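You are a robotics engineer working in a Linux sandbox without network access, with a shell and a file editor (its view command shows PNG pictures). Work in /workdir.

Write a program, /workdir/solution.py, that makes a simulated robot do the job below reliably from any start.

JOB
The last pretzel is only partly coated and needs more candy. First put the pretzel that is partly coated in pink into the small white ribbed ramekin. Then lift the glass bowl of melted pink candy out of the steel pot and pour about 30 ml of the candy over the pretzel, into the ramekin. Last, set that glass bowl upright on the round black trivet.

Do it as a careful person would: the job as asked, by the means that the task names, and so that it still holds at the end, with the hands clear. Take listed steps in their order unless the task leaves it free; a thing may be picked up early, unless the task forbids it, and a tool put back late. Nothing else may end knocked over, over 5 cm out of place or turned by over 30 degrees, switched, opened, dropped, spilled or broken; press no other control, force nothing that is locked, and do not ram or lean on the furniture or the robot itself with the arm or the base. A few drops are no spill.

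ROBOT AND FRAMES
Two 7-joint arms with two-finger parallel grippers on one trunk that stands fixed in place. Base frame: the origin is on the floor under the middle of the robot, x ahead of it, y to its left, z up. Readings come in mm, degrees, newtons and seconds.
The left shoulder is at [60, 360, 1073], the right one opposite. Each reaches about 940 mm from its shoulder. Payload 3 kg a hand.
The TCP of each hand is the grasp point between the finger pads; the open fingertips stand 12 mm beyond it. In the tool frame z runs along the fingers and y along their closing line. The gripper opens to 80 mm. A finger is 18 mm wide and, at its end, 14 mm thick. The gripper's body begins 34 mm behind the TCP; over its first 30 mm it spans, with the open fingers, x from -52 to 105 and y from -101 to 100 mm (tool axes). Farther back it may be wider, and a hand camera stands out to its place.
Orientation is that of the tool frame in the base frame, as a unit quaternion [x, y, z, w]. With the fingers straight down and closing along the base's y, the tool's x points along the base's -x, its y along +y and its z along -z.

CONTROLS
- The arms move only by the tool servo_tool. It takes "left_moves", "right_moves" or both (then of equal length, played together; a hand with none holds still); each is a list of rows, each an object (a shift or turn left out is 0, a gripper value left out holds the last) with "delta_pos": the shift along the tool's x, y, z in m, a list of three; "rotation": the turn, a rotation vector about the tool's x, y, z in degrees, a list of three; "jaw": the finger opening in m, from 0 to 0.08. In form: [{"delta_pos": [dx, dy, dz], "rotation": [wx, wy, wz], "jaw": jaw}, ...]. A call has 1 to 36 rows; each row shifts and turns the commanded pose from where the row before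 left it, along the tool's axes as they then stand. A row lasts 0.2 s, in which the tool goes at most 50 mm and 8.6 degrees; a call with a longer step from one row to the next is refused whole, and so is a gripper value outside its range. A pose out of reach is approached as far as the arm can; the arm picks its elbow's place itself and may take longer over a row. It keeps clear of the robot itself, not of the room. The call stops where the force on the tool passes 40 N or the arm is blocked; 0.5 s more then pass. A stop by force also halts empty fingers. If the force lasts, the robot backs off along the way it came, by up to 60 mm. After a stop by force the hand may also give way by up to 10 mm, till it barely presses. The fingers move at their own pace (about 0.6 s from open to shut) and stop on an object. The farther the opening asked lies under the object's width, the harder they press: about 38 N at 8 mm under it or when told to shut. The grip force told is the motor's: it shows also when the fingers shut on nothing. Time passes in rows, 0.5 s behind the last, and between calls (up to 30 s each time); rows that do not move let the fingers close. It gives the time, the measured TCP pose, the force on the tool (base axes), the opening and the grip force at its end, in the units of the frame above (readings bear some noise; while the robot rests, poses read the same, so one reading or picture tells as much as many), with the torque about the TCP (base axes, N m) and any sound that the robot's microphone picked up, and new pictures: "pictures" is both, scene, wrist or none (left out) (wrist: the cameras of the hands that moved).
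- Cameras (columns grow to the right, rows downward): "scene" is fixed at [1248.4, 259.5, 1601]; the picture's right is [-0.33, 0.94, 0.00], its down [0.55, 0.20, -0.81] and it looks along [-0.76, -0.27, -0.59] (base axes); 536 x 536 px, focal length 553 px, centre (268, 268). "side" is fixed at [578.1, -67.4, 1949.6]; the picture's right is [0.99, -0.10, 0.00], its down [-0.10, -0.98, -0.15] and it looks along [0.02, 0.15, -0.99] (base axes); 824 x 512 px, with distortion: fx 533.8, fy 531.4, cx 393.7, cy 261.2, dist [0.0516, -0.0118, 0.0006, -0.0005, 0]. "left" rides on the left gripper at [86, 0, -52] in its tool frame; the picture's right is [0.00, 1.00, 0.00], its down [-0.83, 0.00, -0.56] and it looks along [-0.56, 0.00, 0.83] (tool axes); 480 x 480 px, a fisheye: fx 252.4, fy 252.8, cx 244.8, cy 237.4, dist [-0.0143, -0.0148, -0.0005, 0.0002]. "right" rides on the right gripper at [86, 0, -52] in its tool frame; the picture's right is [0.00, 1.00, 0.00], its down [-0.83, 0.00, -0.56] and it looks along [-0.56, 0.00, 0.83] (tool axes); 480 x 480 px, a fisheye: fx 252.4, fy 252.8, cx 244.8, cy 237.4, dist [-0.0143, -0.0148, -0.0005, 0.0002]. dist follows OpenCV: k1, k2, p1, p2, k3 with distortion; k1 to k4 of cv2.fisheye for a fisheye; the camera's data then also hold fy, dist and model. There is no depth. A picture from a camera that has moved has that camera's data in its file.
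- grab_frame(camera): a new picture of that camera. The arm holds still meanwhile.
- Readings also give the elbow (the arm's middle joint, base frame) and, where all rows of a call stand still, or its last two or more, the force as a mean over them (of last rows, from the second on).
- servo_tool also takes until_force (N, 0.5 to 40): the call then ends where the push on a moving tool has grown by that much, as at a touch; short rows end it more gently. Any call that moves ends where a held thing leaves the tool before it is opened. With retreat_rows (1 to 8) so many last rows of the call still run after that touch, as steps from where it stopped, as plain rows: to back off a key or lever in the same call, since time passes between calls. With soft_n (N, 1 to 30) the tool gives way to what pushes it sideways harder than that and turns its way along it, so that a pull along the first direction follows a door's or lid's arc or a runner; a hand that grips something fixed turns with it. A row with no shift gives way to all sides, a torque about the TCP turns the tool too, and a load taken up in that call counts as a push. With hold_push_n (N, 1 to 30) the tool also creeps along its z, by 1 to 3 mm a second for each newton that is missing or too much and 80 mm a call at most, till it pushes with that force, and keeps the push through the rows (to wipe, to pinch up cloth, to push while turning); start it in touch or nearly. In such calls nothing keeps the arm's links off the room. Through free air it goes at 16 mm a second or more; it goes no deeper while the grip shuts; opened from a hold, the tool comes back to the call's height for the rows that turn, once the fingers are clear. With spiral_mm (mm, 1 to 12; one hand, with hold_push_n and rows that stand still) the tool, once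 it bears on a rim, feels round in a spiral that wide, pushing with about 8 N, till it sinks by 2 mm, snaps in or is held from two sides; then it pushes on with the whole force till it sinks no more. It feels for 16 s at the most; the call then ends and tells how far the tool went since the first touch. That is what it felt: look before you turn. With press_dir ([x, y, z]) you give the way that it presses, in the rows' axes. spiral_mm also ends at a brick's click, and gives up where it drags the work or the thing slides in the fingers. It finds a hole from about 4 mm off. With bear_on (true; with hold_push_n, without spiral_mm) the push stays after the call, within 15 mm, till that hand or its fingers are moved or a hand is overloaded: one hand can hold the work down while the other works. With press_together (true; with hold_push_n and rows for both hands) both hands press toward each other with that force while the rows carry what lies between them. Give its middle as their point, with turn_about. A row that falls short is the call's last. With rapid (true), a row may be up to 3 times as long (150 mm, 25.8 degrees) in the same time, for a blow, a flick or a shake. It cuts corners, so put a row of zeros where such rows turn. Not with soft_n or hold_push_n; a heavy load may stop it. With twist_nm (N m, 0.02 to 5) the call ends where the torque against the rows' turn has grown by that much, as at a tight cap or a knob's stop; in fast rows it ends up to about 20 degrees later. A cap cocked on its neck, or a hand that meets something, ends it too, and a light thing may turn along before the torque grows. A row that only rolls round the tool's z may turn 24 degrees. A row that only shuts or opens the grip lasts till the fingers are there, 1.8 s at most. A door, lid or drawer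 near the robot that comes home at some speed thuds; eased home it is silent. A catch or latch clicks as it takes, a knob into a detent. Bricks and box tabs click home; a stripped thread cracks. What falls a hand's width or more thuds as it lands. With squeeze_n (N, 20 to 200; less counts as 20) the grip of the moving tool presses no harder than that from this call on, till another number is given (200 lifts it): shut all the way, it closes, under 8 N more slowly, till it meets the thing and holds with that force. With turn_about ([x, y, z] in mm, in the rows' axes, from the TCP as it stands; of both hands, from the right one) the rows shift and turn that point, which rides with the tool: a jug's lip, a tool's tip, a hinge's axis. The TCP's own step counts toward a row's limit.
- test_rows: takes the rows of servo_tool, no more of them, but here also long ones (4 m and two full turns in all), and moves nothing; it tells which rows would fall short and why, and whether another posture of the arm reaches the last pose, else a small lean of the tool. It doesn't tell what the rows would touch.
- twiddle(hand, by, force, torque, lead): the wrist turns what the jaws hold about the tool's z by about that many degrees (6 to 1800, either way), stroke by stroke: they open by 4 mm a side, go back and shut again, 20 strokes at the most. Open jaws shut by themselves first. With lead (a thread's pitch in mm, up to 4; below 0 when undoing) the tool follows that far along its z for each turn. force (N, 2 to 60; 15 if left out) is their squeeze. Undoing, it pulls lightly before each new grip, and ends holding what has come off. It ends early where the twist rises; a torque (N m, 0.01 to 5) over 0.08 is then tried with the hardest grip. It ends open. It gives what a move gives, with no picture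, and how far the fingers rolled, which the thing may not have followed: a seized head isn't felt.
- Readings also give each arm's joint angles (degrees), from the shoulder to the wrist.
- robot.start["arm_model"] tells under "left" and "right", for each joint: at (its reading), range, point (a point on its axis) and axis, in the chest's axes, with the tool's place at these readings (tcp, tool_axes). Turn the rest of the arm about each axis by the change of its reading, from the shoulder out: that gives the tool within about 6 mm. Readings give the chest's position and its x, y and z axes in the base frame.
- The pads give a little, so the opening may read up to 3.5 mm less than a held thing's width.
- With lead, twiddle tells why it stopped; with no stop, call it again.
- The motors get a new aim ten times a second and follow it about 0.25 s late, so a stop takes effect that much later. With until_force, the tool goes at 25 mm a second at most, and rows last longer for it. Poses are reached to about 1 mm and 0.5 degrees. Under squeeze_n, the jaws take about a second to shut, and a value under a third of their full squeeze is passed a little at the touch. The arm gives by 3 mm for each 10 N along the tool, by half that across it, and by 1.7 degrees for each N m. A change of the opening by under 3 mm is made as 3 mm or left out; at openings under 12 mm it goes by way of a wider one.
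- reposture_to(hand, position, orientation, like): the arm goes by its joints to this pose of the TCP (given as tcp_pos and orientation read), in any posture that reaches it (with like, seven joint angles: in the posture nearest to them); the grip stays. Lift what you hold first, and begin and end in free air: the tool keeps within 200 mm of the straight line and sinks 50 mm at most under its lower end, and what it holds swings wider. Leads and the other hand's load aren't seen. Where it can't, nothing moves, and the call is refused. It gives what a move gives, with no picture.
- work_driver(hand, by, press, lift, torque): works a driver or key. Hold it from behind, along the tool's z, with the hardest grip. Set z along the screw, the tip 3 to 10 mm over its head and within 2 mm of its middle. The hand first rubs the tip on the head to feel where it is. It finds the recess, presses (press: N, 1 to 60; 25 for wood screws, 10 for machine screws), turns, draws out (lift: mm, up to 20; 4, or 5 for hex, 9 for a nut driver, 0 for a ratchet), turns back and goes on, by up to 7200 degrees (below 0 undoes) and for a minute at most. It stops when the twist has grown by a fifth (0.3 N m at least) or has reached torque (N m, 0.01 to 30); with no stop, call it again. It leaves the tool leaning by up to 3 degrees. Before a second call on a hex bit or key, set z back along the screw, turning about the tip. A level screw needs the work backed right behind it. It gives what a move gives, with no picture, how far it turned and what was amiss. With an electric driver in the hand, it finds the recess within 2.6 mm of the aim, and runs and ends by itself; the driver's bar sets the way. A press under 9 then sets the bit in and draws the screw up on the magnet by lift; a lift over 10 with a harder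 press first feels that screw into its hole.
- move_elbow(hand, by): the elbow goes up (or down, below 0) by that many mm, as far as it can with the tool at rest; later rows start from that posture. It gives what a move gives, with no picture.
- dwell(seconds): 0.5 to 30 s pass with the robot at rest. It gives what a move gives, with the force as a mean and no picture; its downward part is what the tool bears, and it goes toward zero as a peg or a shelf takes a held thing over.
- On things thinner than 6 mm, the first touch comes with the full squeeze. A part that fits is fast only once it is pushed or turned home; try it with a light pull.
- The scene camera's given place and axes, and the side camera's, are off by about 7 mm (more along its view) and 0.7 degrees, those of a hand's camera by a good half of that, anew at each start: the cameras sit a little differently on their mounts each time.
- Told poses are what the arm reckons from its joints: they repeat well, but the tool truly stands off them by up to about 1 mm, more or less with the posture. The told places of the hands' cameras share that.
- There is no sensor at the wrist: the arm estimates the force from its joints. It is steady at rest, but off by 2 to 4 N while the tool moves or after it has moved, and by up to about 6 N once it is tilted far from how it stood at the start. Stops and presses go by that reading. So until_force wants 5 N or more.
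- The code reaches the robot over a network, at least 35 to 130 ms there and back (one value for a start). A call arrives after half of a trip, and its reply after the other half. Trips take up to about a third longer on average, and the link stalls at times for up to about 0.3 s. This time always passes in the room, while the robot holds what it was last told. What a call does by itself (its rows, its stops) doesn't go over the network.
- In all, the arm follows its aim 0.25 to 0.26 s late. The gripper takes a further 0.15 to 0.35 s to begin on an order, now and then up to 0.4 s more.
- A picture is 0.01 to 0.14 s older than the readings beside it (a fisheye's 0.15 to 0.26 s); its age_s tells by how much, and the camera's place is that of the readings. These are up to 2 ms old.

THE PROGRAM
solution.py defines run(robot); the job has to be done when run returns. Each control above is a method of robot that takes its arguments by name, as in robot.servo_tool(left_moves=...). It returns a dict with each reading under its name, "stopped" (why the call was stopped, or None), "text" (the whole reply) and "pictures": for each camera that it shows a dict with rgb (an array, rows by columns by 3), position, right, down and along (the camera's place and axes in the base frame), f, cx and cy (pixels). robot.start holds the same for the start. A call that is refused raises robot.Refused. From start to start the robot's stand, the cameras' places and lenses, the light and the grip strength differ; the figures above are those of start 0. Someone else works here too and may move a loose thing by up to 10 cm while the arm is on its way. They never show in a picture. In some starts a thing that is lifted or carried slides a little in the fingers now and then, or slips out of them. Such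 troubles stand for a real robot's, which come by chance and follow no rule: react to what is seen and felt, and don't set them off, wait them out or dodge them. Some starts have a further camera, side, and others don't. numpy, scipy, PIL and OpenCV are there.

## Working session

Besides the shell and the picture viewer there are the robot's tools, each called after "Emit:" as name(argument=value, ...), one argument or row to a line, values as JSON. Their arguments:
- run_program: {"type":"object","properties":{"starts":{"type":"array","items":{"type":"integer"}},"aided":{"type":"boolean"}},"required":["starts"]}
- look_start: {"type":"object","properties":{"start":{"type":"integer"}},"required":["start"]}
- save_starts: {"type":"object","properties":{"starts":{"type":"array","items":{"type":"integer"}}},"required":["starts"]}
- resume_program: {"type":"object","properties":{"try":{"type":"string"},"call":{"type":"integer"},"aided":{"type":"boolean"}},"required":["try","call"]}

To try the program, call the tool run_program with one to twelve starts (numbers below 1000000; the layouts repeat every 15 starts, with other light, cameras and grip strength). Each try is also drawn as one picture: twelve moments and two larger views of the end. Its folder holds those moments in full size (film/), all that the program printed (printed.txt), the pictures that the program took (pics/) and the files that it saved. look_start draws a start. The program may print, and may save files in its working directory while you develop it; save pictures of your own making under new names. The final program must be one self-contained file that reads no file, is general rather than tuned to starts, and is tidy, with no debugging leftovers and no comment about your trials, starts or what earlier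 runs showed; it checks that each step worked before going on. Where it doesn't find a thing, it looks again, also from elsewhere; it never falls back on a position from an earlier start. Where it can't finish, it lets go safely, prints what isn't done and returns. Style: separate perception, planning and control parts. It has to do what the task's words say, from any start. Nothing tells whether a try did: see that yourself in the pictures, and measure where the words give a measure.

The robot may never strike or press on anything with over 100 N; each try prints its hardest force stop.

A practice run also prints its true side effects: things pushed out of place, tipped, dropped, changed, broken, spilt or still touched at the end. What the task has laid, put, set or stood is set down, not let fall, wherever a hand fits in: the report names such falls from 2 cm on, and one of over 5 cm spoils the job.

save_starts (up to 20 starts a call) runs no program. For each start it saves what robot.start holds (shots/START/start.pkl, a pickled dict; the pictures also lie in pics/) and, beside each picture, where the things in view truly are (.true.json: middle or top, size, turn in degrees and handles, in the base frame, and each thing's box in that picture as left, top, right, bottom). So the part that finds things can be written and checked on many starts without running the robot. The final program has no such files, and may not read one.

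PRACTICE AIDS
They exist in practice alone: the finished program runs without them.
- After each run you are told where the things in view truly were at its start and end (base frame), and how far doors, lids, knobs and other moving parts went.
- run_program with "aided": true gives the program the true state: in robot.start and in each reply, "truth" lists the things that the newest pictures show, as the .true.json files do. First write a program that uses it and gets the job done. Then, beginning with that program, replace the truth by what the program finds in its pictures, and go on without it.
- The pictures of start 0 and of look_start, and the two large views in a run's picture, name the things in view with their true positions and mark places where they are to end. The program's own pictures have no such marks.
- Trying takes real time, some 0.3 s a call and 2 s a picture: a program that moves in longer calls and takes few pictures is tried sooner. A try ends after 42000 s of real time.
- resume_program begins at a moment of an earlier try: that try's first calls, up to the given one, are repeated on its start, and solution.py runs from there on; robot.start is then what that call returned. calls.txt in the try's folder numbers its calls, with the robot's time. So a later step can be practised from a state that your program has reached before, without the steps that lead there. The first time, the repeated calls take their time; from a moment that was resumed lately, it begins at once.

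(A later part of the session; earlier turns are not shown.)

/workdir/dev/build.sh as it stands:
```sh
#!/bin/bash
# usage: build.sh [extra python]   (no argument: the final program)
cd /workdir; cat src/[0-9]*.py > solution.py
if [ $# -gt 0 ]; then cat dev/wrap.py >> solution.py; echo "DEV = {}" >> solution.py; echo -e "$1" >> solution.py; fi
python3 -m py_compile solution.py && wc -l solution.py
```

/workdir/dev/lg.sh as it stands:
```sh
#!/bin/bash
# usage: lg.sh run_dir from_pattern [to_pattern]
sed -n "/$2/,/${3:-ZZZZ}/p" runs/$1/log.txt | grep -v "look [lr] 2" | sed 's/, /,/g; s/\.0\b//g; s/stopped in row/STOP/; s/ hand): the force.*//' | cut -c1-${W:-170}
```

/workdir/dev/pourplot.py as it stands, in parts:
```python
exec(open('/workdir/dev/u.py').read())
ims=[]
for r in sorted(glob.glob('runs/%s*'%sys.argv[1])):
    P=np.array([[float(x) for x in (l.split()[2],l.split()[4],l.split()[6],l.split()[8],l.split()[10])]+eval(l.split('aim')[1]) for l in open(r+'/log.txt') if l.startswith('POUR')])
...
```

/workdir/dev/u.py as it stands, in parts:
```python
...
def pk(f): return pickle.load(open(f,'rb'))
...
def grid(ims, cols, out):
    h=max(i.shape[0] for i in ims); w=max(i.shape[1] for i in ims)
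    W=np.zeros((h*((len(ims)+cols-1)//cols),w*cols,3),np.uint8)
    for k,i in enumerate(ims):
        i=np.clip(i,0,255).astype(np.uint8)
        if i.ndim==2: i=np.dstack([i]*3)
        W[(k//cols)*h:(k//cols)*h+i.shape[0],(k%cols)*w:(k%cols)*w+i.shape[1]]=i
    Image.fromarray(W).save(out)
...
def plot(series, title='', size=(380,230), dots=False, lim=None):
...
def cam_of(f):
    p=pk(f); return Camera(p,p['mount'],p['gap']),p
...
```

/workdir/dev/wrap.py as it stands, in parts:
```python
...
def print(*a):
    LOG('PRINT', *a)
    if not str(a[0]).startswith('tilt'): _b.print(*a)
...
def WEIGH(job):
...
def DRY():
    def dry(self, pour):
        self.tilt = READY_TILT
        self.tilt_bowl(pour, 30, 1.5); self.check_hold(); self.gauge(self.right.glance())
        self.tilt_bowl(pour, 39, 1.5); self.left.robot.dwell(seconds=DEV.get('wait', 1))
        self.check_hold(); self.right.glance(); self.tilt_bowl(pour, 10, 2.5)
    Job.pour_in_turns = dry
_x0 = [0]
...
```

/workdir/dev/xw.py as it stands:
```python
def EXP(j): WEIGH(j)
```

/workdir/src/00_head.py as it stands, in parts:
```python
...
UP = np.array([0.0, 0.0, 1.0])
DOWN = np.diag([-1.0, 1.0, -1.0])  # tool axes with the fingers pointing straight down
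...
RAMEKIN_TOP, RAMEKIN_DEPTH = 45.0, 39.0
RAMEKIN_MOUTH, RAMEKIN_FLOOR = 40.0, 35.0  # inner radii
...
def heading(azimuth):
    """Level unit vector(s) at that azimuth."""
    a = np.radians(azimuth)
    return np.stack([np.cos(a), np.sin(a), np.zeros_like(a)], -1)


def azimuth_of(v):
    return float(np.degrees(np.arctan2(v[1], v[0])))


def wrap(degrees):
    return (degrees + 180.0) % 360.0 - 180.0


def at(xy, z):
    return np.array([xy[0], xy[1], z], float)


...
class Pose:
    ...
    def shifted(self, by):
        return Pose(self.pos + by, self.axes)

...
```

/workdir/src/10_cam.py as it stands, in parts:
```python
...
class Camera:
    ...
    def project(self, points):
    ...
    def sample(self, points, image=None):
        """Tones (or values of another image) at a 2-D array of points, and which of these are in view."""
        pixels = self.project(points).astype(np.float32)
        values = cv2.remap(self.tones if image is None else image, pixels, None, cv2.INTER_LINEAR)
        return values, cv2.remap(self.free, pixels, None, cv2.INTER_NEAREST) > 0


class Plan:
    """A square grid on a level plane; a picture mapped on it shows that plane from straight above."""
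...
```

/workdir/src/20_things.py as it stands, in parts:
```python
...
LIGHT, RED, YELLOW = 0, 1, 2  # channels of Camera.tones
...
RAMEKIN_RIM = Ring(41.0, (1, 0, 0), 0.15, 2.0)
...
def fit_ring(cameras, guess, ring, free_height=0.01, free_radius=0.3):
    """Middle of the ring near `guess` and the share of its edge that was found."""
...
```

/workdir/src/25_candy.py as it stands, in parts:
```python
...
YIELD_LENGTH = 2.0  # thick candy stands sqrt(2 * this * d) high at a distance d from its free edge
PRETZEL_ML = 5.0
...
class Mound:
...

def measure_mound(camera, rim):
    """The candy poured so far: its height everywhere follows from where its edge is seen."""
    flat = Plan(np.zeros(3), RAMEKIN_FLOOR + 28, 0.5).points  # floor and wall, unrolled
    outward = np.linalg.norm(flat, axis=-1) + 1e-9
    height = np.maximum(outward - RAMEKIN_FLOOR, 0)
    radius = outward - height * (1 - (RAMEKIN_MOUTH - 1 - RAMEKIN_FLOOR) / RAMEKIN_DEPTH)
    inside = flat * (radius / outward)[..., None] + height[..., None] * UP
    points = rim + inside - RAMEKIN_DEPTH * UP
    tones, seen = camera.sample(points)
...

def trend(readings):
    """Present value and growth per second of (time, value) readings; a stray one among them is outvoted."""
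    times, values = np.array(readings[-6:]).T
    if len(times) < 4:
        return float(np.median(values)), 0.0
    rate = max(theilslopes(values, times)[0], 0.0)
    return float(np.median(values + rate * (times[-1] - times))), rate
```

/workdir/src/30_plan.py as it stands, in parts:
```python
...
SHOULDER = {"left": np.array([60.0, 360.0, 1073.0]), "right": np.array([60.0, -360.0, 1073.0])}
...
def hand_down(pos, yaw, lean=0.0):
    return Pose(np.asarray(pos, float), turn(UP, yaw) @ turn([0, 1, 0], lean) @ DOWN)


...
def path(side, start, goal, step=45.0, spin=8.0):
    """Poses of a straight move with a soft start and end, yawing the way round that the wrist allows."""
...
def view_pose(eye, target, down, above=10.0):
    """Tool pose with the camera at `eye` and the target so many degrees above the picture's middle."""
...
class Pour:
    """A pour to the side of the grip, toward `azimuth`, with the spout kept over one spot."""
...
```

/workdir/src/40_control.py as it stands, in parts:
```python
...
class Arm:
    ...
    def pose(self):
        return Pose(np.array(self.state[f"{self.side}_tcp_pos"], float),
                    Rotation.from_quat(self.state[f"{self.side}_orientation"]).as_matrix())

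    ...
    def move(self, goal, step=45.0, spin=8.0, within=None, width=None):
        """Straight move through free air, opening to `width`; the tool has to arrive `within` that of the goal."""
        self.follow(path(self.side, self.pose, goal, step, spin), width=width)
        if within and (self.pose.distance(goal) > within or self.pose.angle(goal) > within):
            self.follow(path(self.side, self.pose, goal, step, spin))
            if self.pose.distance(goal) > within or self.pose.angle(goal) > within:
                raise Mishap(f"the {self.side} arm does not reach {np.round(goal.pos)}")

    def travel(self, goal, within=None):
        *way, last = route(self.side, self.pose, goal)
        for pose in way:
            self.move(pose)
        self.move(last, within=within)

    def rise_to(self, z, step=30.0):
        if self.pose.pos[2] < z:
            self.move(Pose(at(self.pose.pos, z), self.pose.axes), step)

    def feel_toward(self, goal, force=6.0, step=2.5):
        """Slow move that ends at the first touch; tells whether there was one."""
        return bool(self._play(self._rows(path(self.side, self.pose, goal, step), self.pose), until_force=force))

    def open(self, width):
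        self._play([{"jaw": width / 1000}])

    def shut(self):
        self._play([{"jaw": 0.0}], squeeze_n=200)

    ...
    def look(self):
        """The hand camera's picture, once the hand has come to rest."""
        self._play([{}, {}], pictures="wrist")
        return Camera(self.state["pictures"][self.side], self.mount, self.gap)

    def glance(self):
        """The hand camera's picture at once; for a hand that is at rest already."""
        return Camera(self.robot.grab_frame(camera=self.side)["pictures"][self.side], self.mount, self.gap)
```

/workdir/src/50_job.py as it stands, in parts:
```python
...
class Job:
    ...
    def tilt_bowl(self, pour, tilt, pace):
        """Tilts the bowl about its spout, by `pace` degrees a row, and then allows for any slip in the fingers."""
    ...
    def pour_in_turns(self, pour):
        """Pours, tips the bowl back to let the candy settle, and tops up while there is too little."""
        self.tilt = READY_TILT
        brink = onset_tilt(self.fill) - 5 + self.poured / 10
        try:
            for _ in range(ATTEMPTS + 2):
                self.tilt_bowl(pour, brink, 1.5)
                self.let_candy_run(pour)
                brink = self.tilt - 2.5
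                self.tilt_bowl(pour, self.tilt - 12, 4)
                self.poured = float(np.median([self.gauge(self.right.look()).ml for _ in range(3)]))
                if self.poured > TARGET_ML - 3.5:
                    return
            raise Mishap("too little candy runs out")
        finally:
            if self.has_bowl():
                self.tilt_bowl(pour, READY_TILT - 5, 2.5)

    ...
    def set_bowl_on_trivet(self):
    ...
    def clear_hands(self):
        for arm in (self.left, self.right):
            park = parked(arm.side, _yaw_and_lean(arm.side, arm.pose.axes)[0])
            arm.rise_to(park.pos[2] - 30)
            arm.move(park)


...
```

```bash
cd /workdir; cat > dev/pourpics.py <<'E'
exec(open('/workdir/dev/u.py').read())
def pourfiles(r):
    out=[]
    for f in sorted(glob.glob('runs/%s/k_*_right.pkl'%r)):
        p=pk(f)
        if any(w in('let_candy_run','pour_in_turns','<listcomp>') for w in p['who']): out.append(f)
    return out
def crop(c,rim,R=85,sc=1.6):
    u=c.project(rim-[0,0,8]).astype(int); pad=np.pad(c.rgb,((R,R),(R,R),(0,0)))
    return cv2.resize(pad[u[1]:u[1]+2*R,u[0]:u[0]+2*R],None,fx=sc,fy=sc,interpolation=cv2.INTER_CUBIC)
def gauge(c,p):
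    rim,share=fit_ring([c],p['ramekin'],RAMEKIN_RIM,free_height=3,free_radius=0.01); return rim,measure_mound(c,rim)
if __name__=='__main__':
    ims=[]; n=int(sys.argv[1])
    for r in sys.argv[2:]:
        F=pourfiles(r); D=[]
        for f in F:
            c,p=cam_of(f); rim,m=gauge(c,p); D.append((c,p,rim,m))
        first=next(i for i,d in enumerate(D) if d[3].ml>1.5)
        for i in np.linspace(first-1,len(D)-3,n).round().astype(int):
            c,p,rim,m=D[i]; im=crop(c,rim,R=75,sc=1.5); cv2.putText(im,'%s t%.0f %.0f'%(r[9:],p['t']-D[first][1]['t'],m.ml),(2,12),0,0.45,(0,0,255),1); ims.append(im)
    grid(ims,n,'v/a.png')
E
python3 dev/pourpics.py 7 020_start24 020_start28 020_start30 020_start31
```

```text
(no output)
```

View /workdir/v/a.png

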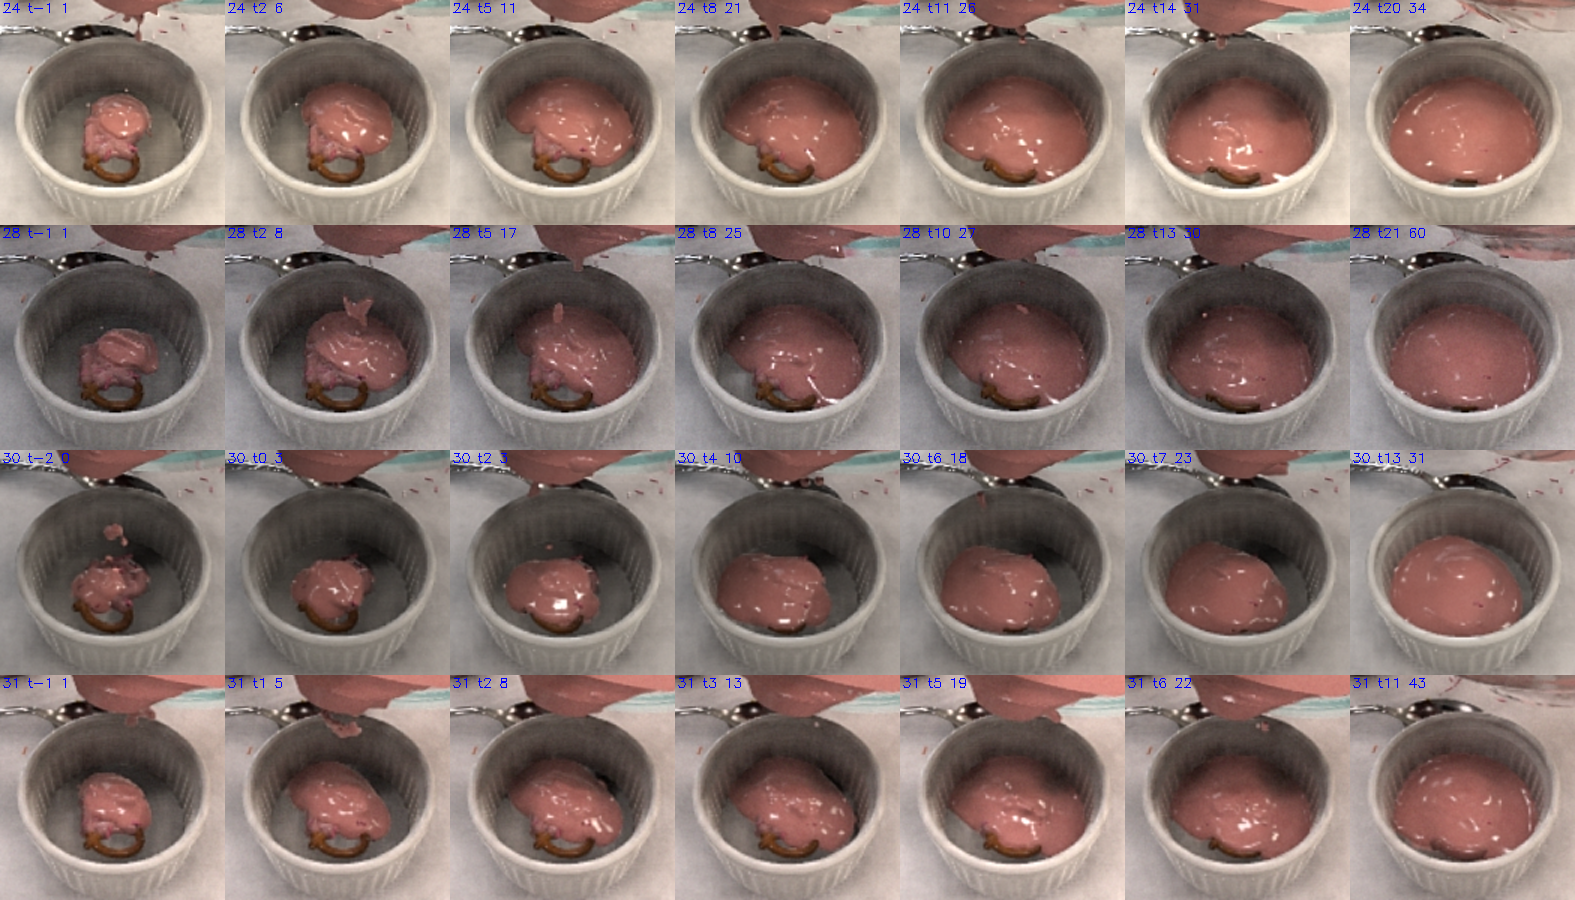

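```bash
cd /workdir; for s in 24 28 30 31; do echo "== $s $(grep TARGET runs/020_start$s/log.txt) n=$(grep -c ^POUR runs/020_start$s/log.txt) first: $(grep ^POUR runs/020_start$s/log.txt | head -1 | cut -d' ' -f3,5) fill $(grep ^JOB runs/020_start$s/log.txt | sed 's/.*\] \([0-9.]*\) \[.*/\1/' | cut -c1-5)"; grep ^POUR runs/020_start$s/log.txt | awk '$7>0.3{printf "%s:%s:%s ", $3,$5,$7}'; echo; done; W=150 dev/lg.sh 020_start24 "^17[0-9] " "^18[0-9] " | grep -v PIC | tail -12
```

```text
== 24 TARGET 34 n=44 first: 170.9 38.94 fill 23.17
195.6:48.04:0.5 196.5:48.39:1.7 197.6:48.74:3.6 198.5:49.03:5.7 199.4:49.15:7.5 200.3:49.13:9.2 201.2:49.07:10.7 202.2:49.00:14.6 203.2:48.91:16.5 204.1:48.75:21.2 205.2:48.45:24.0 206.1:48.09:25.1 207.1:47.77:26.1 208.0:47.58:27.3 209.0:47.59:28.5 210.0:47.71:30.5 210.9:47.82:31.1 211.9:47.91:32.2 
== 28 TARGET 34 n=42 first: 146.0 39.80 fill 22.22
170.5:48.55:0.7 171.5:48.90:2.6 172.5:49.25:5.5 173.5:49.46:8.1 174.5:49.42:12.2 175.5:49.22:14.2 176.5:48.92:16.8 177.6:48.62:18.0 178.6:48.40:20.8 179.6:48.25:25.1 180.7:48.09:26.0 181.7:47.89:27.1 182.8:47.76:27.9 183.8:47.71:29.0 184.9:47.88:30.2 186.0:48.06:59.4 187.1:48.21:53.4 
== 30 TARGET 34 n=50 first: 150.3 38.17 fill 24.03
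196.5:52.87:3.3 197.6:53.22:4.1 198.7:53.48:3.1 199.8:53.72:7.2 200.9:53.85:10.2 202.0:53.92:17.6 203.1:53.69:22.9 204.4:53.19:25.6 
== 31 TARGET 28 n=41 first: 144.4 39.94 fill 22.07
173.8:51.14:0.9 174.8:51.49:2.2 175.7:51.84:5.0 176.6:52.02:8.1 177.5:51.99:13.2 178.5:51.70:16.2 179.4:51.28:19.3 180.4:50.76:21.7 181.3:50.29:21.7 
170 pour_in_turns/let_candy_run l 1 t208 [713.3,32.2,1051.6] yaw -116.4 [5.2,47.9] F [2,0.2,-7.1] gap 5.6 33.8 spare 46 
POUR t 208 tilt 47.58 raw 27.3 ml 27.5 rate 1.63 aim [-7.9,-10]
172 pour_in_turns/let_candy_run l 1 t209 [712.5,31.1,1051.7] yaw -116.5 [5.3,47.8] F [2.1,-0.7,-6.8] gap 5.6 33.7 spare 46 
POUR t 209 tilt 47.59 raw 28.5 ml 28.5 rate 1.22 aim [-8.6,-11]
174 pour_in_turns/let_candy_run l 1 t210 [712.3,30.6,1051.8] yaw -116.4 [5.3,47.8] F [2.3,-0.9,-6.9] gap 5.6 33.7 spare 46 
POUR t 210 tilt 47.71 raw 30.5 ml 29.8 rate 1.22 aim [-9.2,-12]
176 pour_in_turns/let_candy_run l 1 t210.9 [711.1,29,1051.7] yaw -116.5 [5.3,47.8] F [2.1,-0.7,-7.4] gap 5.6 33.5 spare 46 
POUR t 210.9 tilt 47.82 raw 31.1 ml 31.1 rate 1.32 aim [-9.7,-12.8]
178 pour_in_turns/let_candy_run l 1 t211.9 [711,28.5,1051.9] yaw -116.4 [5.3,47.8] F [2.2,-0.5,-7.5] gap 5.6 34 spare 46 
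POUR t 211.9 tilt 47.91 raw 32.2 ml 32.3 rate 1.29 aim [-10,-13.6]
180 pour_in_turns/tilt_bowl l 5 t213.6 [713.7,34.3,1048.1] yaw -115.2 [5.7,36] F [1,-0.3,-7.1] gap 5.6 33.7 spare 49 
```

```bash
cd /workdir; cat > dev/t.py <<'E'
__name__='x'
exec(open('/workdir/dev/pourpics.py').read())
ims=[]
for r in ('020_start24','020_start30','020_start31'):
    F=pourfiles(r); D=[cam_of(f) for f in F]
    ml=[gauge(c,p)[1].ml for c,p in D]; first=next(i for i,m in enumerate(ml) if m>1.5)
    for i in (first-14,first-9,first-6,first-4,first-2,first+2):
        c,p=D[max(i,0)]; u=c.project(p['ramekin']).astype(int)
        im=cv2.resize(np.pad(c.rgb,((200,0),(0,0),(0,0)))[u[1]+30:u[1]+215,u[0]-90:u[0]+90],None,fx=1.3,fy=1.3); cv2.putText(im,'t%.0f a%.1f'%(p['t']-D[first][1]['t'],p['tilt']),(2,12),0,0.45,(0,0,255),1); ims.append(im)
grid(ims,6,'v/a.png')
E
python3 dev/t.py
```

```text
(no output)
```

View /workdir/v/a.png

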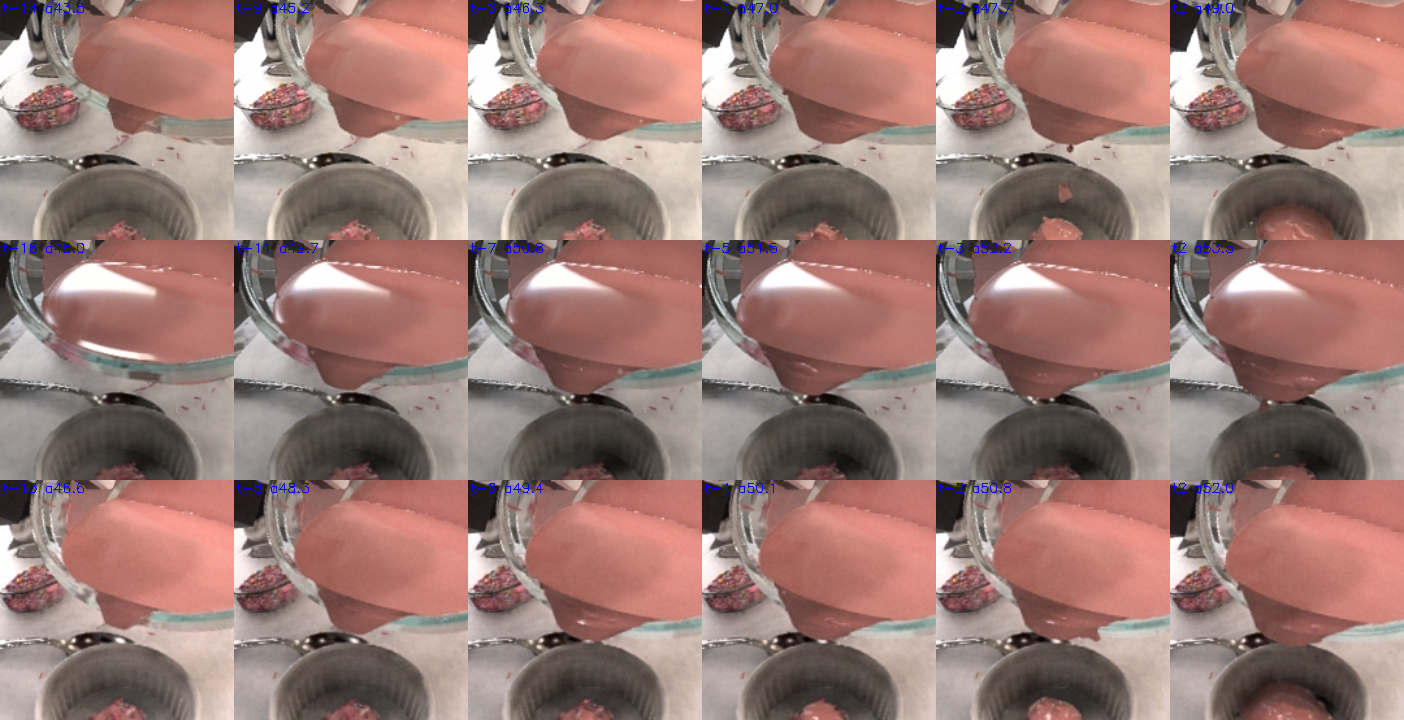

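```bash
cd /workdir; python3 - <<'E'
s=open('src/25_candy.py').read()
a=s.index('def measure_mound'); b=s.index('def trend')
s=s[:a]+'''def candy_edge(camera, rim):
    """The points, from the middle of the ramekin's floor, at which the candy is seen to end on floor and wall."""
    flat = Plan(np.zeros(3), RAMEKIN_FLOOR + 28, 0.5).points  # floor and wall, unrolled
    outward = np.linalg.norm(flat, axis=-1) + 1e-9
    height = np.maximum(outward - RAMEKIN_FLOOR, 0)
    radius = outward - height * (1 - (RAMEKIN_MOUTH - 1 - RAMEKIN_FLOOR) / RAMEKIN_DEPTH)
    inside = flat * (radius / outward)[..., None] + height[..., None] * UP
    points = rim + inside - RAMEKIN_DEPTH * UP
    tones, seen = camera.sample(points)
    sight = camera.pos - points
    mouth = points + sight * ((rim[2] - points[..., 2]) / sight[..., 2])[..., None]
    seen &= np.linalg.norm(mouth - rim, axis=-1) < RAMEKIN_MOUTH - 1.5

    nearest = ndimage.distance_transform_edt(~seen, return_distances=False, return_indices=True)
    pink = ((tones[..., RED] > 0.24)[tuple(nearest)] & (height < 27)).astype(np.uint8)
    pink = cv2.morphologyEx(pink, cv2.MORPH_CLOSE, np.ones((7, 7), np.uint8))
    pink = cv2.morphologyEx(pink, cv2.MORPH_OPEN, cv2.getStructuringElement(cv2.MORPH_ELLIPSE, (21, 21)))
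    outlines, _ = cv2.findContours(pink, cv2.RETR_EXTERNAL, cv2.CHAIN_APPROX_NONE)
    if not outlines:
        return np.zeros((0, 3))
    cols, rows = max(outlines, key=cv2.contourArea)[::2, 0].T
    return inside[rows, cols][seen[rows, cols]]


def measure_mound(camera, rim):
    """The candy poured so far, taken as a round mound whose size and place follow from its edge."""
    edge = candy_edge(camera, rim)
    if len(edge) < 30:
        return Mound(0.0, np.zeros(3))

    def misfit(x):
        reach = np.linalg.norm(edge[:, :2] - x[:2], axis=1) + edge[:, 2] ** 2 / (2 * YIELD_LENGTH)
        return np.append((reach - x[2]) / np.hypot(1, edge[:, 2] / YIELD_LENGTH), x[:2] / 4)

    *middle, reach = least_squares(misfit, [0, 0, RAMEKIN_FLOOR], loss="soft_l1", f_scale=2).x
    floor = Plan(np.zeros(3), RAMEKIN_FLOOR, 1.0).points
    floor = floor[np.linalg.norm(floor, axis=-1) < RAMEKIN_FLOOR + 0.5, :2]
    depth = np.sqrt(2 * YIELD_LENGTH * np.maximum(reach - np.linalg.norm(floor - middle, axis=1), 0))
    return Mound(max(depth.sum() / 1000 - PRETZEL_ML, 0.0), at(middle, 0))


'''+s[b:]
open('src/25_candy.py','w').write(s)
E
cat > dev/series.py <<'E'
__name__='x'
exec(open('/workdir/dev/pourpics.py').read())
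import os
def edges(r):
    f='runs/%s/edges.pkl'%r
    if not os.path.exists(f):
        D=[]
        for k in pourfiles(r):
            c,p=cam_of(k); rim,share=fit_ring([c],p['ramekin'],RAMEKIN_RIM,free_height=3,free_radius=0.01)
            D.append(dict(t=p['t'],tilt=p['tilt'],aim=p['aim'],edge=candy_edge(c,rim),rim=rim,eye=c.pos-rim,who=p['who'],f=k))
        pickle.dump(D,open(f,'wb'))
    return pk(f)
def mound(e):
    global candy_edge
    keep=candy_edge; candy_edge=lambda a,b:e
    try: return measure_mound(None,None)
    finally: candy_edge=keep
if sys.argv[0].endswith('series.py'):
    ims=[]
    for pre in sys.argv[1:]:
      for r in sorted(glob.glob('runs/%s*'%pre)):
        r=r[5:]; D=edges(r); M=[mound(d['edge']) for d in D]; ml=np.array([m.ml for m in M]); t=np.array([d['t'] for d in D]); tl=np.array([d['tilt'] for d in D])
        i=max(int(np.argmax(ml>ml[:5].mean()+1.5))-4,0); t=t-t[i]; mid=np.array([m.middle for m in M])
        ims.append(plot([(t[i:],ml[i:]),(t[i:],mid[i:,0]),(t[i:],mid[i:,1]),(t[i:],np.maximum(5*(tl[i:]-tl[i]),-10))],r+' ml,x,y,5tilt from %.0f'%tl[i],size=(360,250)))
    grid(ims,min(4,len(ims)),'v/a.png')
E
python3 dev/series.py 020
```

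```text
(no output)
```

View /workdir/v/a.png

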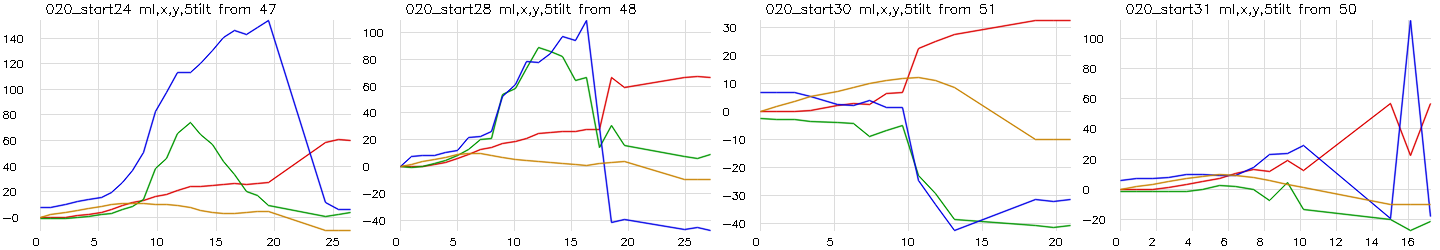

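```bash
cd /workdir; cat > dev/edgeplot.py <<'E'
exec(open('/workdir/dev/series.py').read())
ims=[]
for pre in sys.argv[1:]:
  for r in sorted(glob.glob('runs/%s*'%pre)):
    r=r[5:]; D=edges(r); S=[]
    for d in [D[i] for i in (-14,-12,-10,-8,-6,-4,-1)]:
        e=d['edge']
        if len(e)<5: continue
        az=wrap(np.degrees(np.arctan2(e[:,1],e[:,0]))-azimuth_of(-d['eye']))
        S.append((az,np.where(e[:,2]>0,e[:,2],np.hypot(e[:,0],e[:,1])-35)))
    ims.append(plot(S,r+' edge: wall z / floor r-35',size=(390,300),dots=True,lim=(-180,180,-25,20)))
grid(ims,min(4,len(ims)),'v/a.png')
E
python3 dev/edgeplot.py 020
```

```text
(no output)
```

View /workdir/v/a.png

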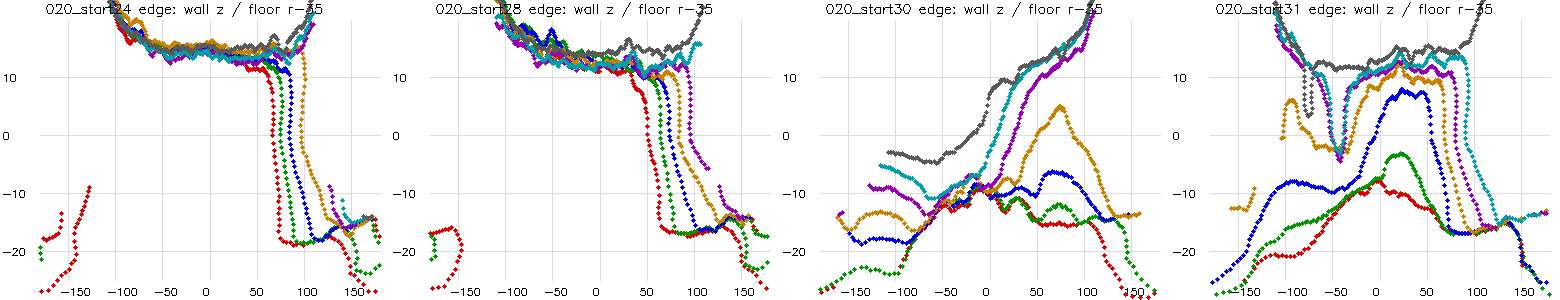

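```bash
cd /workdir; python3 dev/res.py 020_start30 9999 dev/xw.py
```

```text
(no output)
```

Emit:
resume_program(
  try="020_start30",
  call=200,
)

```text
start 30: the program ran to its end; ended at 309 s after 20 calls; force stops 0; side effects: ramekin was pushed out of place; picture: runs/028_start30/film.png
truly, at the start (base frame, mm): pink dipped pretzel middle [660.0, -209.0, 937.0], turned -90.0 degrees; ramekin middle [750.0, -60.0, 938.0], turned -90.0 degrees; glass dipping bowl middle [690.0, 277.0, 1038.0], turned -90.0 degrees; trivet middle [660.0, -210.0, 924.0], turned -90.0 degrees; steamer insert middle [699.0, 280.0, 1025.0], turned -79.0 degrees; steel pot middle [698.0, 280.0, 988.0], turned -80.0 degrees; small glass bowl middle [668.0, 105.0, 934.0], turned -90.0 degrees; ribbed spoon middle [681.0, 20.0, 923.0], turned -6.0 degrees; parchment sheet middle [741.0, 26.0, 917.0], its own corners [[589.0, 300.0, 915.0], [596.0, -271.0, 926.0], [889.0, -190.0, 950.0], [894.0, 300.0, 915.0]], 99% lying open
truly, at the end (base frame, mm): pink dipped pretzel middle [699.0, -564.0, 945.0], turned -93.0 degrees; ramekin middle [700.0, -563.0, 956.0], turned -90.0 degrees; glass dipping bowl middle [662.0, -215.0, 970.0], turned -22.0 degrees; trivet middle [660.0, -210.0, 924.0], turned -90.0 degrees; kitchen scale middle [685.0, -565.0, 924.0], turned -90.0 degrees; kitchen scale tare button middle [599.0, -620.0, 934.0], slid to -0.0 (shut 0.0, open 2.0); lid middle [900.0, -575.0, 974.0], turned -87.0 degrees; treat box middle [900.0, -575.0, 945.0], turned -87.0 degrees; steamer insert middle [699.0, 280.0, 1025.0], turned -79.0 degrees; dial middle [920.0, -430.0, 963.0], turned to 0.0 degrees (shut 0.0, open 355.0); steel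 pot middle [698.0, 279.0, 988.0], turned -79.0 degrees; fourth island drawer middle [783.0, -422.0, 778.0], slid to 0.0 (shut 0.0, open 420.0); kitchen timer middle [920.0, -430.0, 932.0], turned -105.0 degrees; kitchen towel middle [739.0, 395.0, 917.0], its own corners [[573.0, 566.0, 917.0], [619.0, 198.0, 917.0], [903.0, 224.0, 917.0], [865.0, 588.0, 917.0]], 100% lying open; small glass bowl middle [668.0, 105.0, 934.0], turned -90.0 degrees; parchment box lid middle [883.0, -237.0, 956.0], turned to -0.0 degrees (shut 0.0, open 150.0)
truly, parts that move: parchment box lid turns from 0 (shut) to 150 (open) degrees: -0 at the start, -0 to -0 on the way, -0 at the end; dial turns from 0 (shut) to 355 (open) degrees: 0 at the start, 0 to 0 on the way, 0 at the end; fourth island drawer slides from 0 (shut) to 420 (open) mm: 0 at the start, 0 to 0 on the way, 0 at the end; third island drawer slides from 0 (shut) to 420 (open) mm: 0 at the start, 0 to 0 on the way, 0 at the end; kitchen scale tare button slides from 0 (shut) to 2 (open) mm: -0 at the start, -0 to -0 on the way, -0 at the end
```

```bash
cd /workdir; python3 dev/res.py 020_start31 9999 dev/xw.py
```

```text
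(no output)
```

Emit:
resume_program(
  try="020_start31",
  call=184,
)

```text
start 31: the program ran to its end; ended at 276 s after 20 calls; force stops 0; side effects: ramekin was pushed out of place; picture: runs/029_start31/film.png
truly, at the start (base frame, mm): pink dipped pretzel middle [560.0, -209.0, 937.0], turned -90.0 degrees; ramekin middle [650.0, -60.0, 938.0], turned -90.0 degrees; glass dipping bowl middle [590.0, 277.0, 1038.0], turned -90.0 degrees; trivet middle [560.0, -210.0, 924.0], turned -90.0 degrees; steamer insert middle [599.0, 280.0, 1025.0], turned -79.0 degrees; steel pot middle [598.0, 280.0, 988.0], turned -80.0 degrees; small glass bowl middle [568.0, 105.0, 934.0], turned -90.0 degrees; ribbed spoon middle [581.0, 20.0, 923.0], turned -6.0 degrees; kitchen towel middle [639.0, 395.0, 917.0], its own corners [[473.0, 566.0, 917.0], [519.0, 198.0, 917.0], [803.0, 224.0, 917.0], [765.0, 588.0, 917.0]], 100% lying open; parchment sheet middle [641.0, 26.0, 917.0], its own corners [[489.0, 300.0, 915.0], [496.0, -271.0, 926.0], [790.0, -191.0, 947.0], [794.0, 300.0, 915.0]], 99% lying open; parchment box lid middle [783.0, -237.0, 956.0], turned to -0.0 degrees (shut 0.0, open 150.0); plain pretzel middle [874.0, 357.0, 945.0], turned -155.0 degrees; plain pretzel middle [873.0, 370.0, 937.0], turned 142.0 degrees; plain pretzel middle [862.0, 403.0, 942.0], turned -61.0 degrees; plain pretzel middle [861.0, 412.0, 946.0], turned 18.0 degrees
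truly, at the end (base frame, mm): pink dipped pretzel middle [610.0, -556.0, 945.0], turned -148.0 degrees; ramekin middle [601.0, -564.0, 956.0], turned -91.0 degrees; glass dipping bowl middle [563.0, -215.0, 970.0], turned -29.0 degrees; trivet middle [560.0, -210.0, 924.0], turned -90.0 degrees; kitchen scale middle [585.0, -565.0, 924.0], turned -90.0 degrees; kitchen scale tare button middle [499.0, -620.0, 934.0], slid to -0.0 (shut 0.0, open 2.0); steamer insert middle [599.0, 280.0, 1025.0], turned -80.0 degrees; lid middle [800.0, -575.0, 974.0], turned -87.0 degrees; steel pot middle [598.0, 279.0, 988.0], turned -80.0 degrees; treat box middle [800.0, -575.0, 945.0], turned -87.0 degrees; dial middle [820.0, -430.0, 963.0], turned to 0.0 degrees (shut 0.0, open 355.0); kitchen towel middle [639.0, 395.0, 917.0], its own corners [[473.0, 566.0, 917.0], [519.0, 198.0, 917.0], [803.0, 224.0, 917.0], [765.0, 588.0, 917.0]], 100% lying open; kitchen timer middle [820.0, -430.0, 932.0], turned -105.0 degrees; small glass bowl middle [568.0, 105.0, 934.0], turned -90.0 degrees; parchment box lid middle [783.0, -237.0, 956.0], turned to -0.0 degrees (shut 0.0, open 150.0); parchment paper box middle [783.0, -237.0, 935.0], turned -143.0 degrees
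truly, parts that move: parchment box lid turns from 0 (shut) to 150 (open) degrees: -0 at the start, -0 to -0 on the way, -0 at the end; dial turns from 0 (shut) to 355 (open) degrees: 0 at the start, 0 to 0 on the way, 0 at the end; fourth island drawer slides from 0 (shut) to 420 (open) mm: 0 at the start, 0 to 0 on the way, 0 at the end; third island drawer slides from 0 (shut) to 420 (open) mm: 0 at the start, 0 to 0 on the way, 0 at the end; kitchen scale tare button slides from 0 (shut) to 2 (open) mm: -0 at the start, -0 to -0 on the way, -0 at the end
```

```bash
cd /workdir; cat > dev/scale.py <<'E'
exec(open('/workdir/dev/u.py').read())
ims=[]
for pre in sys.argv[1:]:
  for r in sorted(glob.glob('runs/%s*'%pre)):
    try: s=np.array(Image.open(r+'/scale.png'))[120:280,165:325]
    except Exception: continue
    fs=[f for f in sorted(glob.glob(r+'/k_*_right.pkl')) if 'WEIGH' in pk(f)['who']]
    c,p=cam_of(fs[0]); u=c.project(p['ramekin']).astype(int); top=cv2.resize(c.rgb[u[1]-60:u[1]+70,u[0]-65:u[0]+65],(160,160),interpolation=cv2.INTER_CUBIC)
    im=np.vstack([top,s[30:130]]); cv2.putText(im,r[5:],(2,12),0,0.45,(0,0,255),1); ims.append(im)
grid(ims,min(8,len(ims)),'v/a.png')
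E
python3 dev/scale.py 028 029
```

```text
(no output)
```

View /workdir/v/a.png

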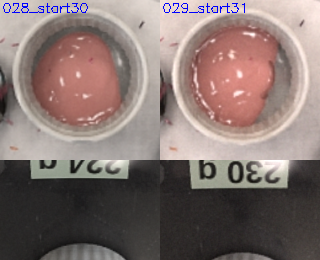

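```bash
cd /workdir; python3 - <<'E'
s=open('dev/scale.py').read()
s=s.replace("[120:280,165:325]","[100:200,165:325][::-1,::-1]").replace("s[30:130]","s[25:85]")
open('dev/scale.py','w').write(s)
import json,glob
f=sorted(glob.glob('shots/*/pics/*side*.true.json'))[0]; T=json.load(open(f)); T=T if isinstance(T,list) else T.get('things',T)
for t in T:
    if any(w in t['name'] for w in('ramekin','dipping','candy')): print(t)
E
python3 dev/scale.py 028 029; ls runs/028_start30 | grep -v pkl; for r in runs/0{06,07,08,09,10,11}*; do echo $r $(ls $r | grep -c pkl) $(ls $r | grep png | head -3); done
```

```text
{'name': 'ramekin', 'centre': [750.0, -60.0, 938.0], 'size': [90.0, 88.0, 46.0], 'yaw': -90.0, 'tilt': 0, 'foot_top_z': [915.0, 961.0], 'box': [457, 309, 508, 358]}
{'name': 'glass dipping bowl', 'centre': [690.0, 277.0, 1038.0], 'size': [152.0, 150.0, 74.0], 'yaw': -90.0, 'tilt': 0, 'foot_top_z': [1001.0, 1076.0], 'box': [390, 96, 479, 186]}
calls.txt
film
film.png
log.txt
pics
printed.txt
scale.png
solution.py
runs/006_start1 10 film.png
runs/007_start1 9 film.png
runs/008_start1 15 film.png
runs/009_start1 9 film.png
runs/010_start1 0 film.png
runs/011_start1 6 film.png
```

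View /workdir/v/a.png

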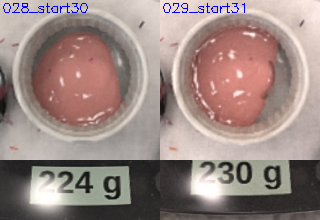

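```bash
cd /workdir; W=130 dev/lg.sh 020_start31 "^14[0-9] " "^17[0-9] " | grep -v "^POUR" | sed -n 8,26p | cut -c1-120; grep -A3 ^JOB runs/020_start31/log.txt | head -1 | sed 's/.*\] \([0-9.]*\) \[/\1 [/'
```

```text
147 let_candy_run/glance PIC right pink  [648,-62,927] y-88 t0 ramek [649,-61,938] y-90 t0 glass [686,9,1042] y-19 t49 t
148 pour_in_turns/let_candy_run l 1 t179.4 [624.1,34.8,1055] yaw -115.7 [10.1,51.1] F [0.2,0,-7] gap 7.6 23.9 spare 125 
149 let_candy_run/glance PIC right pink  [648,-62,927] y-88 t0 ramek [649,-61,938] y-90 t0 glass [685,8,1043] y-19 t49 t
150 pour_in_turns/let_candy_run l 1 t180.4 [623.3,35.2,1055.4] yaw -115.6 [10.2,50.6] F [0.3,0.2,-7.2] gap 7.6 23.7 spar
151 let_candy_run/glance PIC right pink  [648,-62,927] y-88 t0 ramek [649,-61,938] y-90 t0 glass [685,8,1043] y-19 t48 t
152 pour_in_turns/let_candy_run l 1 t181.3 [622.8,34.4,1054.6] yaw -115.5 [10.1,50.1] F [0.1,0.3,-7.4] gap 7.6 23.7 spar
153 let_candy_run/glance PIC right pink  [648,-62,927] y-88 t0 ramek [649,-61,938] y-90 t0 glass [684,7,1042] y-19 t48 t
154 pour_in_turns/tilt_bowl l 5 t183.1 [627,40.6,1052.3] yaw -114.7 [9,37.7] F [0.2,0.3,-7.1] gap 7.6 24.3 spare 127 
155 check_hold/look PIC left pink  [648,-62,927] y-88 t0 ramek [649,-61,938] y-90 t0 glass [687,12,1039] y-16 t36 trive 
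156 tilt_bowl/move l 2 t185.1 [626.5,40.5,1051.7] yaw -115.2 [9.9,38.2] F [0.9,0.8,-7.1] gap 7.6 24 spare 131 
157 pour_in_turns/look PIC right pink  [648,-62,927] y-88 t0 ramek [649,-61,938] y-90 t0 glass [688,11,1039] y-16 t36 tr
158 pour_in_turns/look PIC right pink  [648,-62,927] y-88 t0 ramek [649,-61,938] y-90 t0 glass [688,11,1039] y-16 t36 tr
159 pour_in_turns/look PIC right pink  [648,-62,927] y-88 t0 ramek [649,-61,938] y-90 t0 glass [688,11,1039] y-16 t36 tr
160 pour_in_turns/tilt_bowl l 14 t191.8 [628.4,43.1,1038.9] yaw -113.4 [8.1,9.1] F [-0.3,0.6,-7] gap 7.3 24.1 spare 138 
161 check_hold/look PIC left pink  [648,-62,927] y-88 t0 ramek [649,-61,938] y-90 t0 glass [691,20,1022] y-2 t10 trive [
162 tilt_bowl/move l 6 t194.7 [628.2,43.9,1040.1] yaw -116.9 [12.3,10] F [0.4,-0.3,-7.3] gap 7.3 23.9 spare 157 
163 rise_to/move r 5 t196.2 [649.6,-164.5,1077.5] yaw -89.9 [0,56.4] F [-2.1,-0.7,1] gap 0 19 spare 186 
164 travel/move r 9 t198.6 [546.4,-413.8,1091.4] yaw -93.6 [0.2,56.9] F [-1.8,-1,0.7] gap 0 19 spare 235 
165 set_bowl_on_trivet/look PIC right pink  [648,-62,927] y-88 t0 ramek [649,-61,938] y-90 t0 glass [690,16,1028] y-6 t1
22.070398798987526 [ 590.27522978  276.23398991 1025.80569554] [649.57300255 -61.17868554 961.25898579] [ 560.17231504 -213.05674786  933.20541217]
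```

```bash
cd /workdir; cat > dev/x2.py <<'E'
def EXP(j):
    pour = Pour(azimuth_of(SHOULDER["left"] - j.ramekin) + 88, 22.0); R = j.right; L = j.left
    j.fill = 22.0; j.aim = np.array([-7., -10, 0])
    j.tilt_bowl(pour, 59.5, 2)
    for k in range(6): L.robot.dwell(seconds=3); R.glance()
    j.tilt_bowl(pour, 10, 3); R.look()
    L.move(L.pose.shifted([-20, 120, 110]), step=25)
    c = j.ramekin - 10 * UP
    for el, az in ((50, 200), (50, 300), (85, 180)):
        R.rise_to(1080); R.travel(view_pose(c + 170 * (np.cos(np.radians(el)) * heading(az) + np.sin(np.radians(el)) * UP), c, heading(az) - UP)); R.look()
    j.set_bowl_on_trivet(); j.clear_hands(); WEIGH(j)
    import shutil; shutil.copy('scale.png', 'scale0.png')
    h = np.array([_x0[0] + 40, -565 + 42, 972.]); Q = DOWN
    R.travel(Pose(h + [0, 0, 80], Q)); R.move(Pose(h, Q), step=10); R.shut(); R.move(Pose(h + [0, 0, 130], Q), step=20)
    d = np.array([800, -380, 1080.]); R.move(Pose(d, Q), step=25); R.move(hand_down(d, 0, -70), spin=6); L.robot.dwell(seconds=6); R.move(Pose(d, Q), spin=8); L.robot.dwell(seconds=2)
    R.move(Pose(h + [0, 0, 130], Q), step=25); R.move(Pose(h + [0, 0, 25], Q), step=20); R.feel_toward(Pose(h - [0, 0, 3], Q), force=8, step=4); R.open(22); R.move(Pose(h + [0, 0, 90], Q))
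    c = np.array([_x0[0] - 35, -565, 933.]); R.move(view_pose(c + [-60, 0, 150], c, heading(0.), 10))
    from PIL import Image
    Image.fromarray(R.look().rgb).save('scale.png')
E
python3 dev/res.py 020_start31 159 dev/x2.py
```

```text
(no output)
```

Emit:
resume_program(
  try="020_start31",
  call=159,
)

```text
start 31: the program ran to its end; ended at 405 s after 94 calls; force stops 0; side effects: spilled 67 ml or g; ramekin was pushed out of place; something was spilt; picture: runs/030_start31/film.png
truly, at the start (base frame, mm): pink dipped pretzel middle [560.0, -209.0, 937.0], turned -90.0 degrees; ramekin middle [650.0, -60.0, 938.0], turned -90.0 degrees; glass dipping bowl middle [590.0, 277.0, 1038.0], turned -90.0 degrees; trivet middle [560.0, -210.0, 924.0], turned -90.0 degrees; steamer insert middle [599.0, 280.0, 1025.0], turned -79.0 degrees; steel pot middle [598.0, 280.0, 988.0], turned -80.0 degrees; small glass bowl middle [568.0, 105.0, 934.0], turned -90.0 degrees; ribbed spoon middle [581.0, 20.0, 923.0], turned -6.0 degrees; kitchen towel middle [639.0, 395.0, 917.0], its own corners [[473.0, 566.0, 917.0], [519.0, 198.0, 917.0], [803.0, 224.0, 917.0], [765.0, 588.0, 917.0]], 100% lying open; parchment sheet middle [641.0, 26.0, 917.0], its own corners [[489.0, 300.0, 915.0], [496.0, -271.0, 926.0], [790.0, -191.0, 947.0], [794.0, 300.0, 915.0]], 99% lying open; parchment box lid middle [783.0, -237.0, 956.0], turned to -0.0 degrees (shut 0.0, open 150.0); plain pretzel middle [874.0, 357.0, 945.0], turned -155.0 degrees; plain pretzel middle [873.0, 370.0, 937.0], turned 142.0 degrees; plain pretzel middle [862.0, 403.0, 942.0], turned -61.0 degrees; plain pretzel middle [861.0, 412.0, 946.0], turned 18.0 degrees
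truly, at the end (base frame, mm): pink dipped pretzel middle [594.0, -563.0, 945.0], turned 137.0 degrees; ramekin middle [601.0, -563.0, 956.0], turned -91.0 degrees; glass dipping bowl middle [561.0, -214.0, 970.0], turned -29.0 degrees; trivet middle [560.0, -210.0, 924.0], turned -90.0 degrees; kitchen scale middle [585.0, -565.0, 924.0], turned -90.0 degrees; kitchen scale tare button middle [499.0, -620.0, 934.0], slid to -0.0 (shut 0.0, open 2.0); steamer insert middle [599.0, 280.0, 1025.0], turned -80.0 degrees; steel pot middle [598.0, 279.0, 988.0], turned -80.0 degrees; lid middle [800.0, -575.0, 974.0], turned -87.0 degrees; treat box middle [800.0, -575.0, 945.0], turned -87.0 degrees; dial middle [820.0, -430.0, 963.0], turned to 0.0 degrees (shut 0.0, open 355.0); kitchen towel middle [639.0, 395.0, 917.0], its own corners [[473.0, 566.0, 917.0], [519.0, 198.0, 917.0], [803.0, 224.0, 917.0], [765.0, 588.0, 917.0]], 100% lying open; kitchen timer middle [820.0, -430.0, 932.0], turned -105.0 degrees; small glass bowl middle [568.0, 105.0, 934.0], turned -90.0 degrees; parchment box lid middle [783.0, -237.0, 956.0], turned to -0.0 degrees (shut 0.0, open 150.0); parchment paper box middle [783.0, -237.0, 935.0], turned -143.0 degrees
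truly, parts that move: parchment box lid turns from 0 (shut) to 150 (open) degrees: -0 at the start, -0 to -0 on the way, -0 at the end; dial turns from 0 (shut) to 355 (open) degrees: 0 at the start, 0 to 0 on the way, 0 at the end; fourth island drawer slides from 0 (shut) to 420 (open) mm: 0 at the start, 0 to 0 on the way, 0 at the end; third island drawer slides from 0 (shut) to 420 (open) mm: 0 at the start, 0 to 0 on the way, 0 at the end; kitchen scale tare button slides from 0 (shut) to 2 (open) mm: -0 at the start, -0 to -0 on the way, -0 at the end
```

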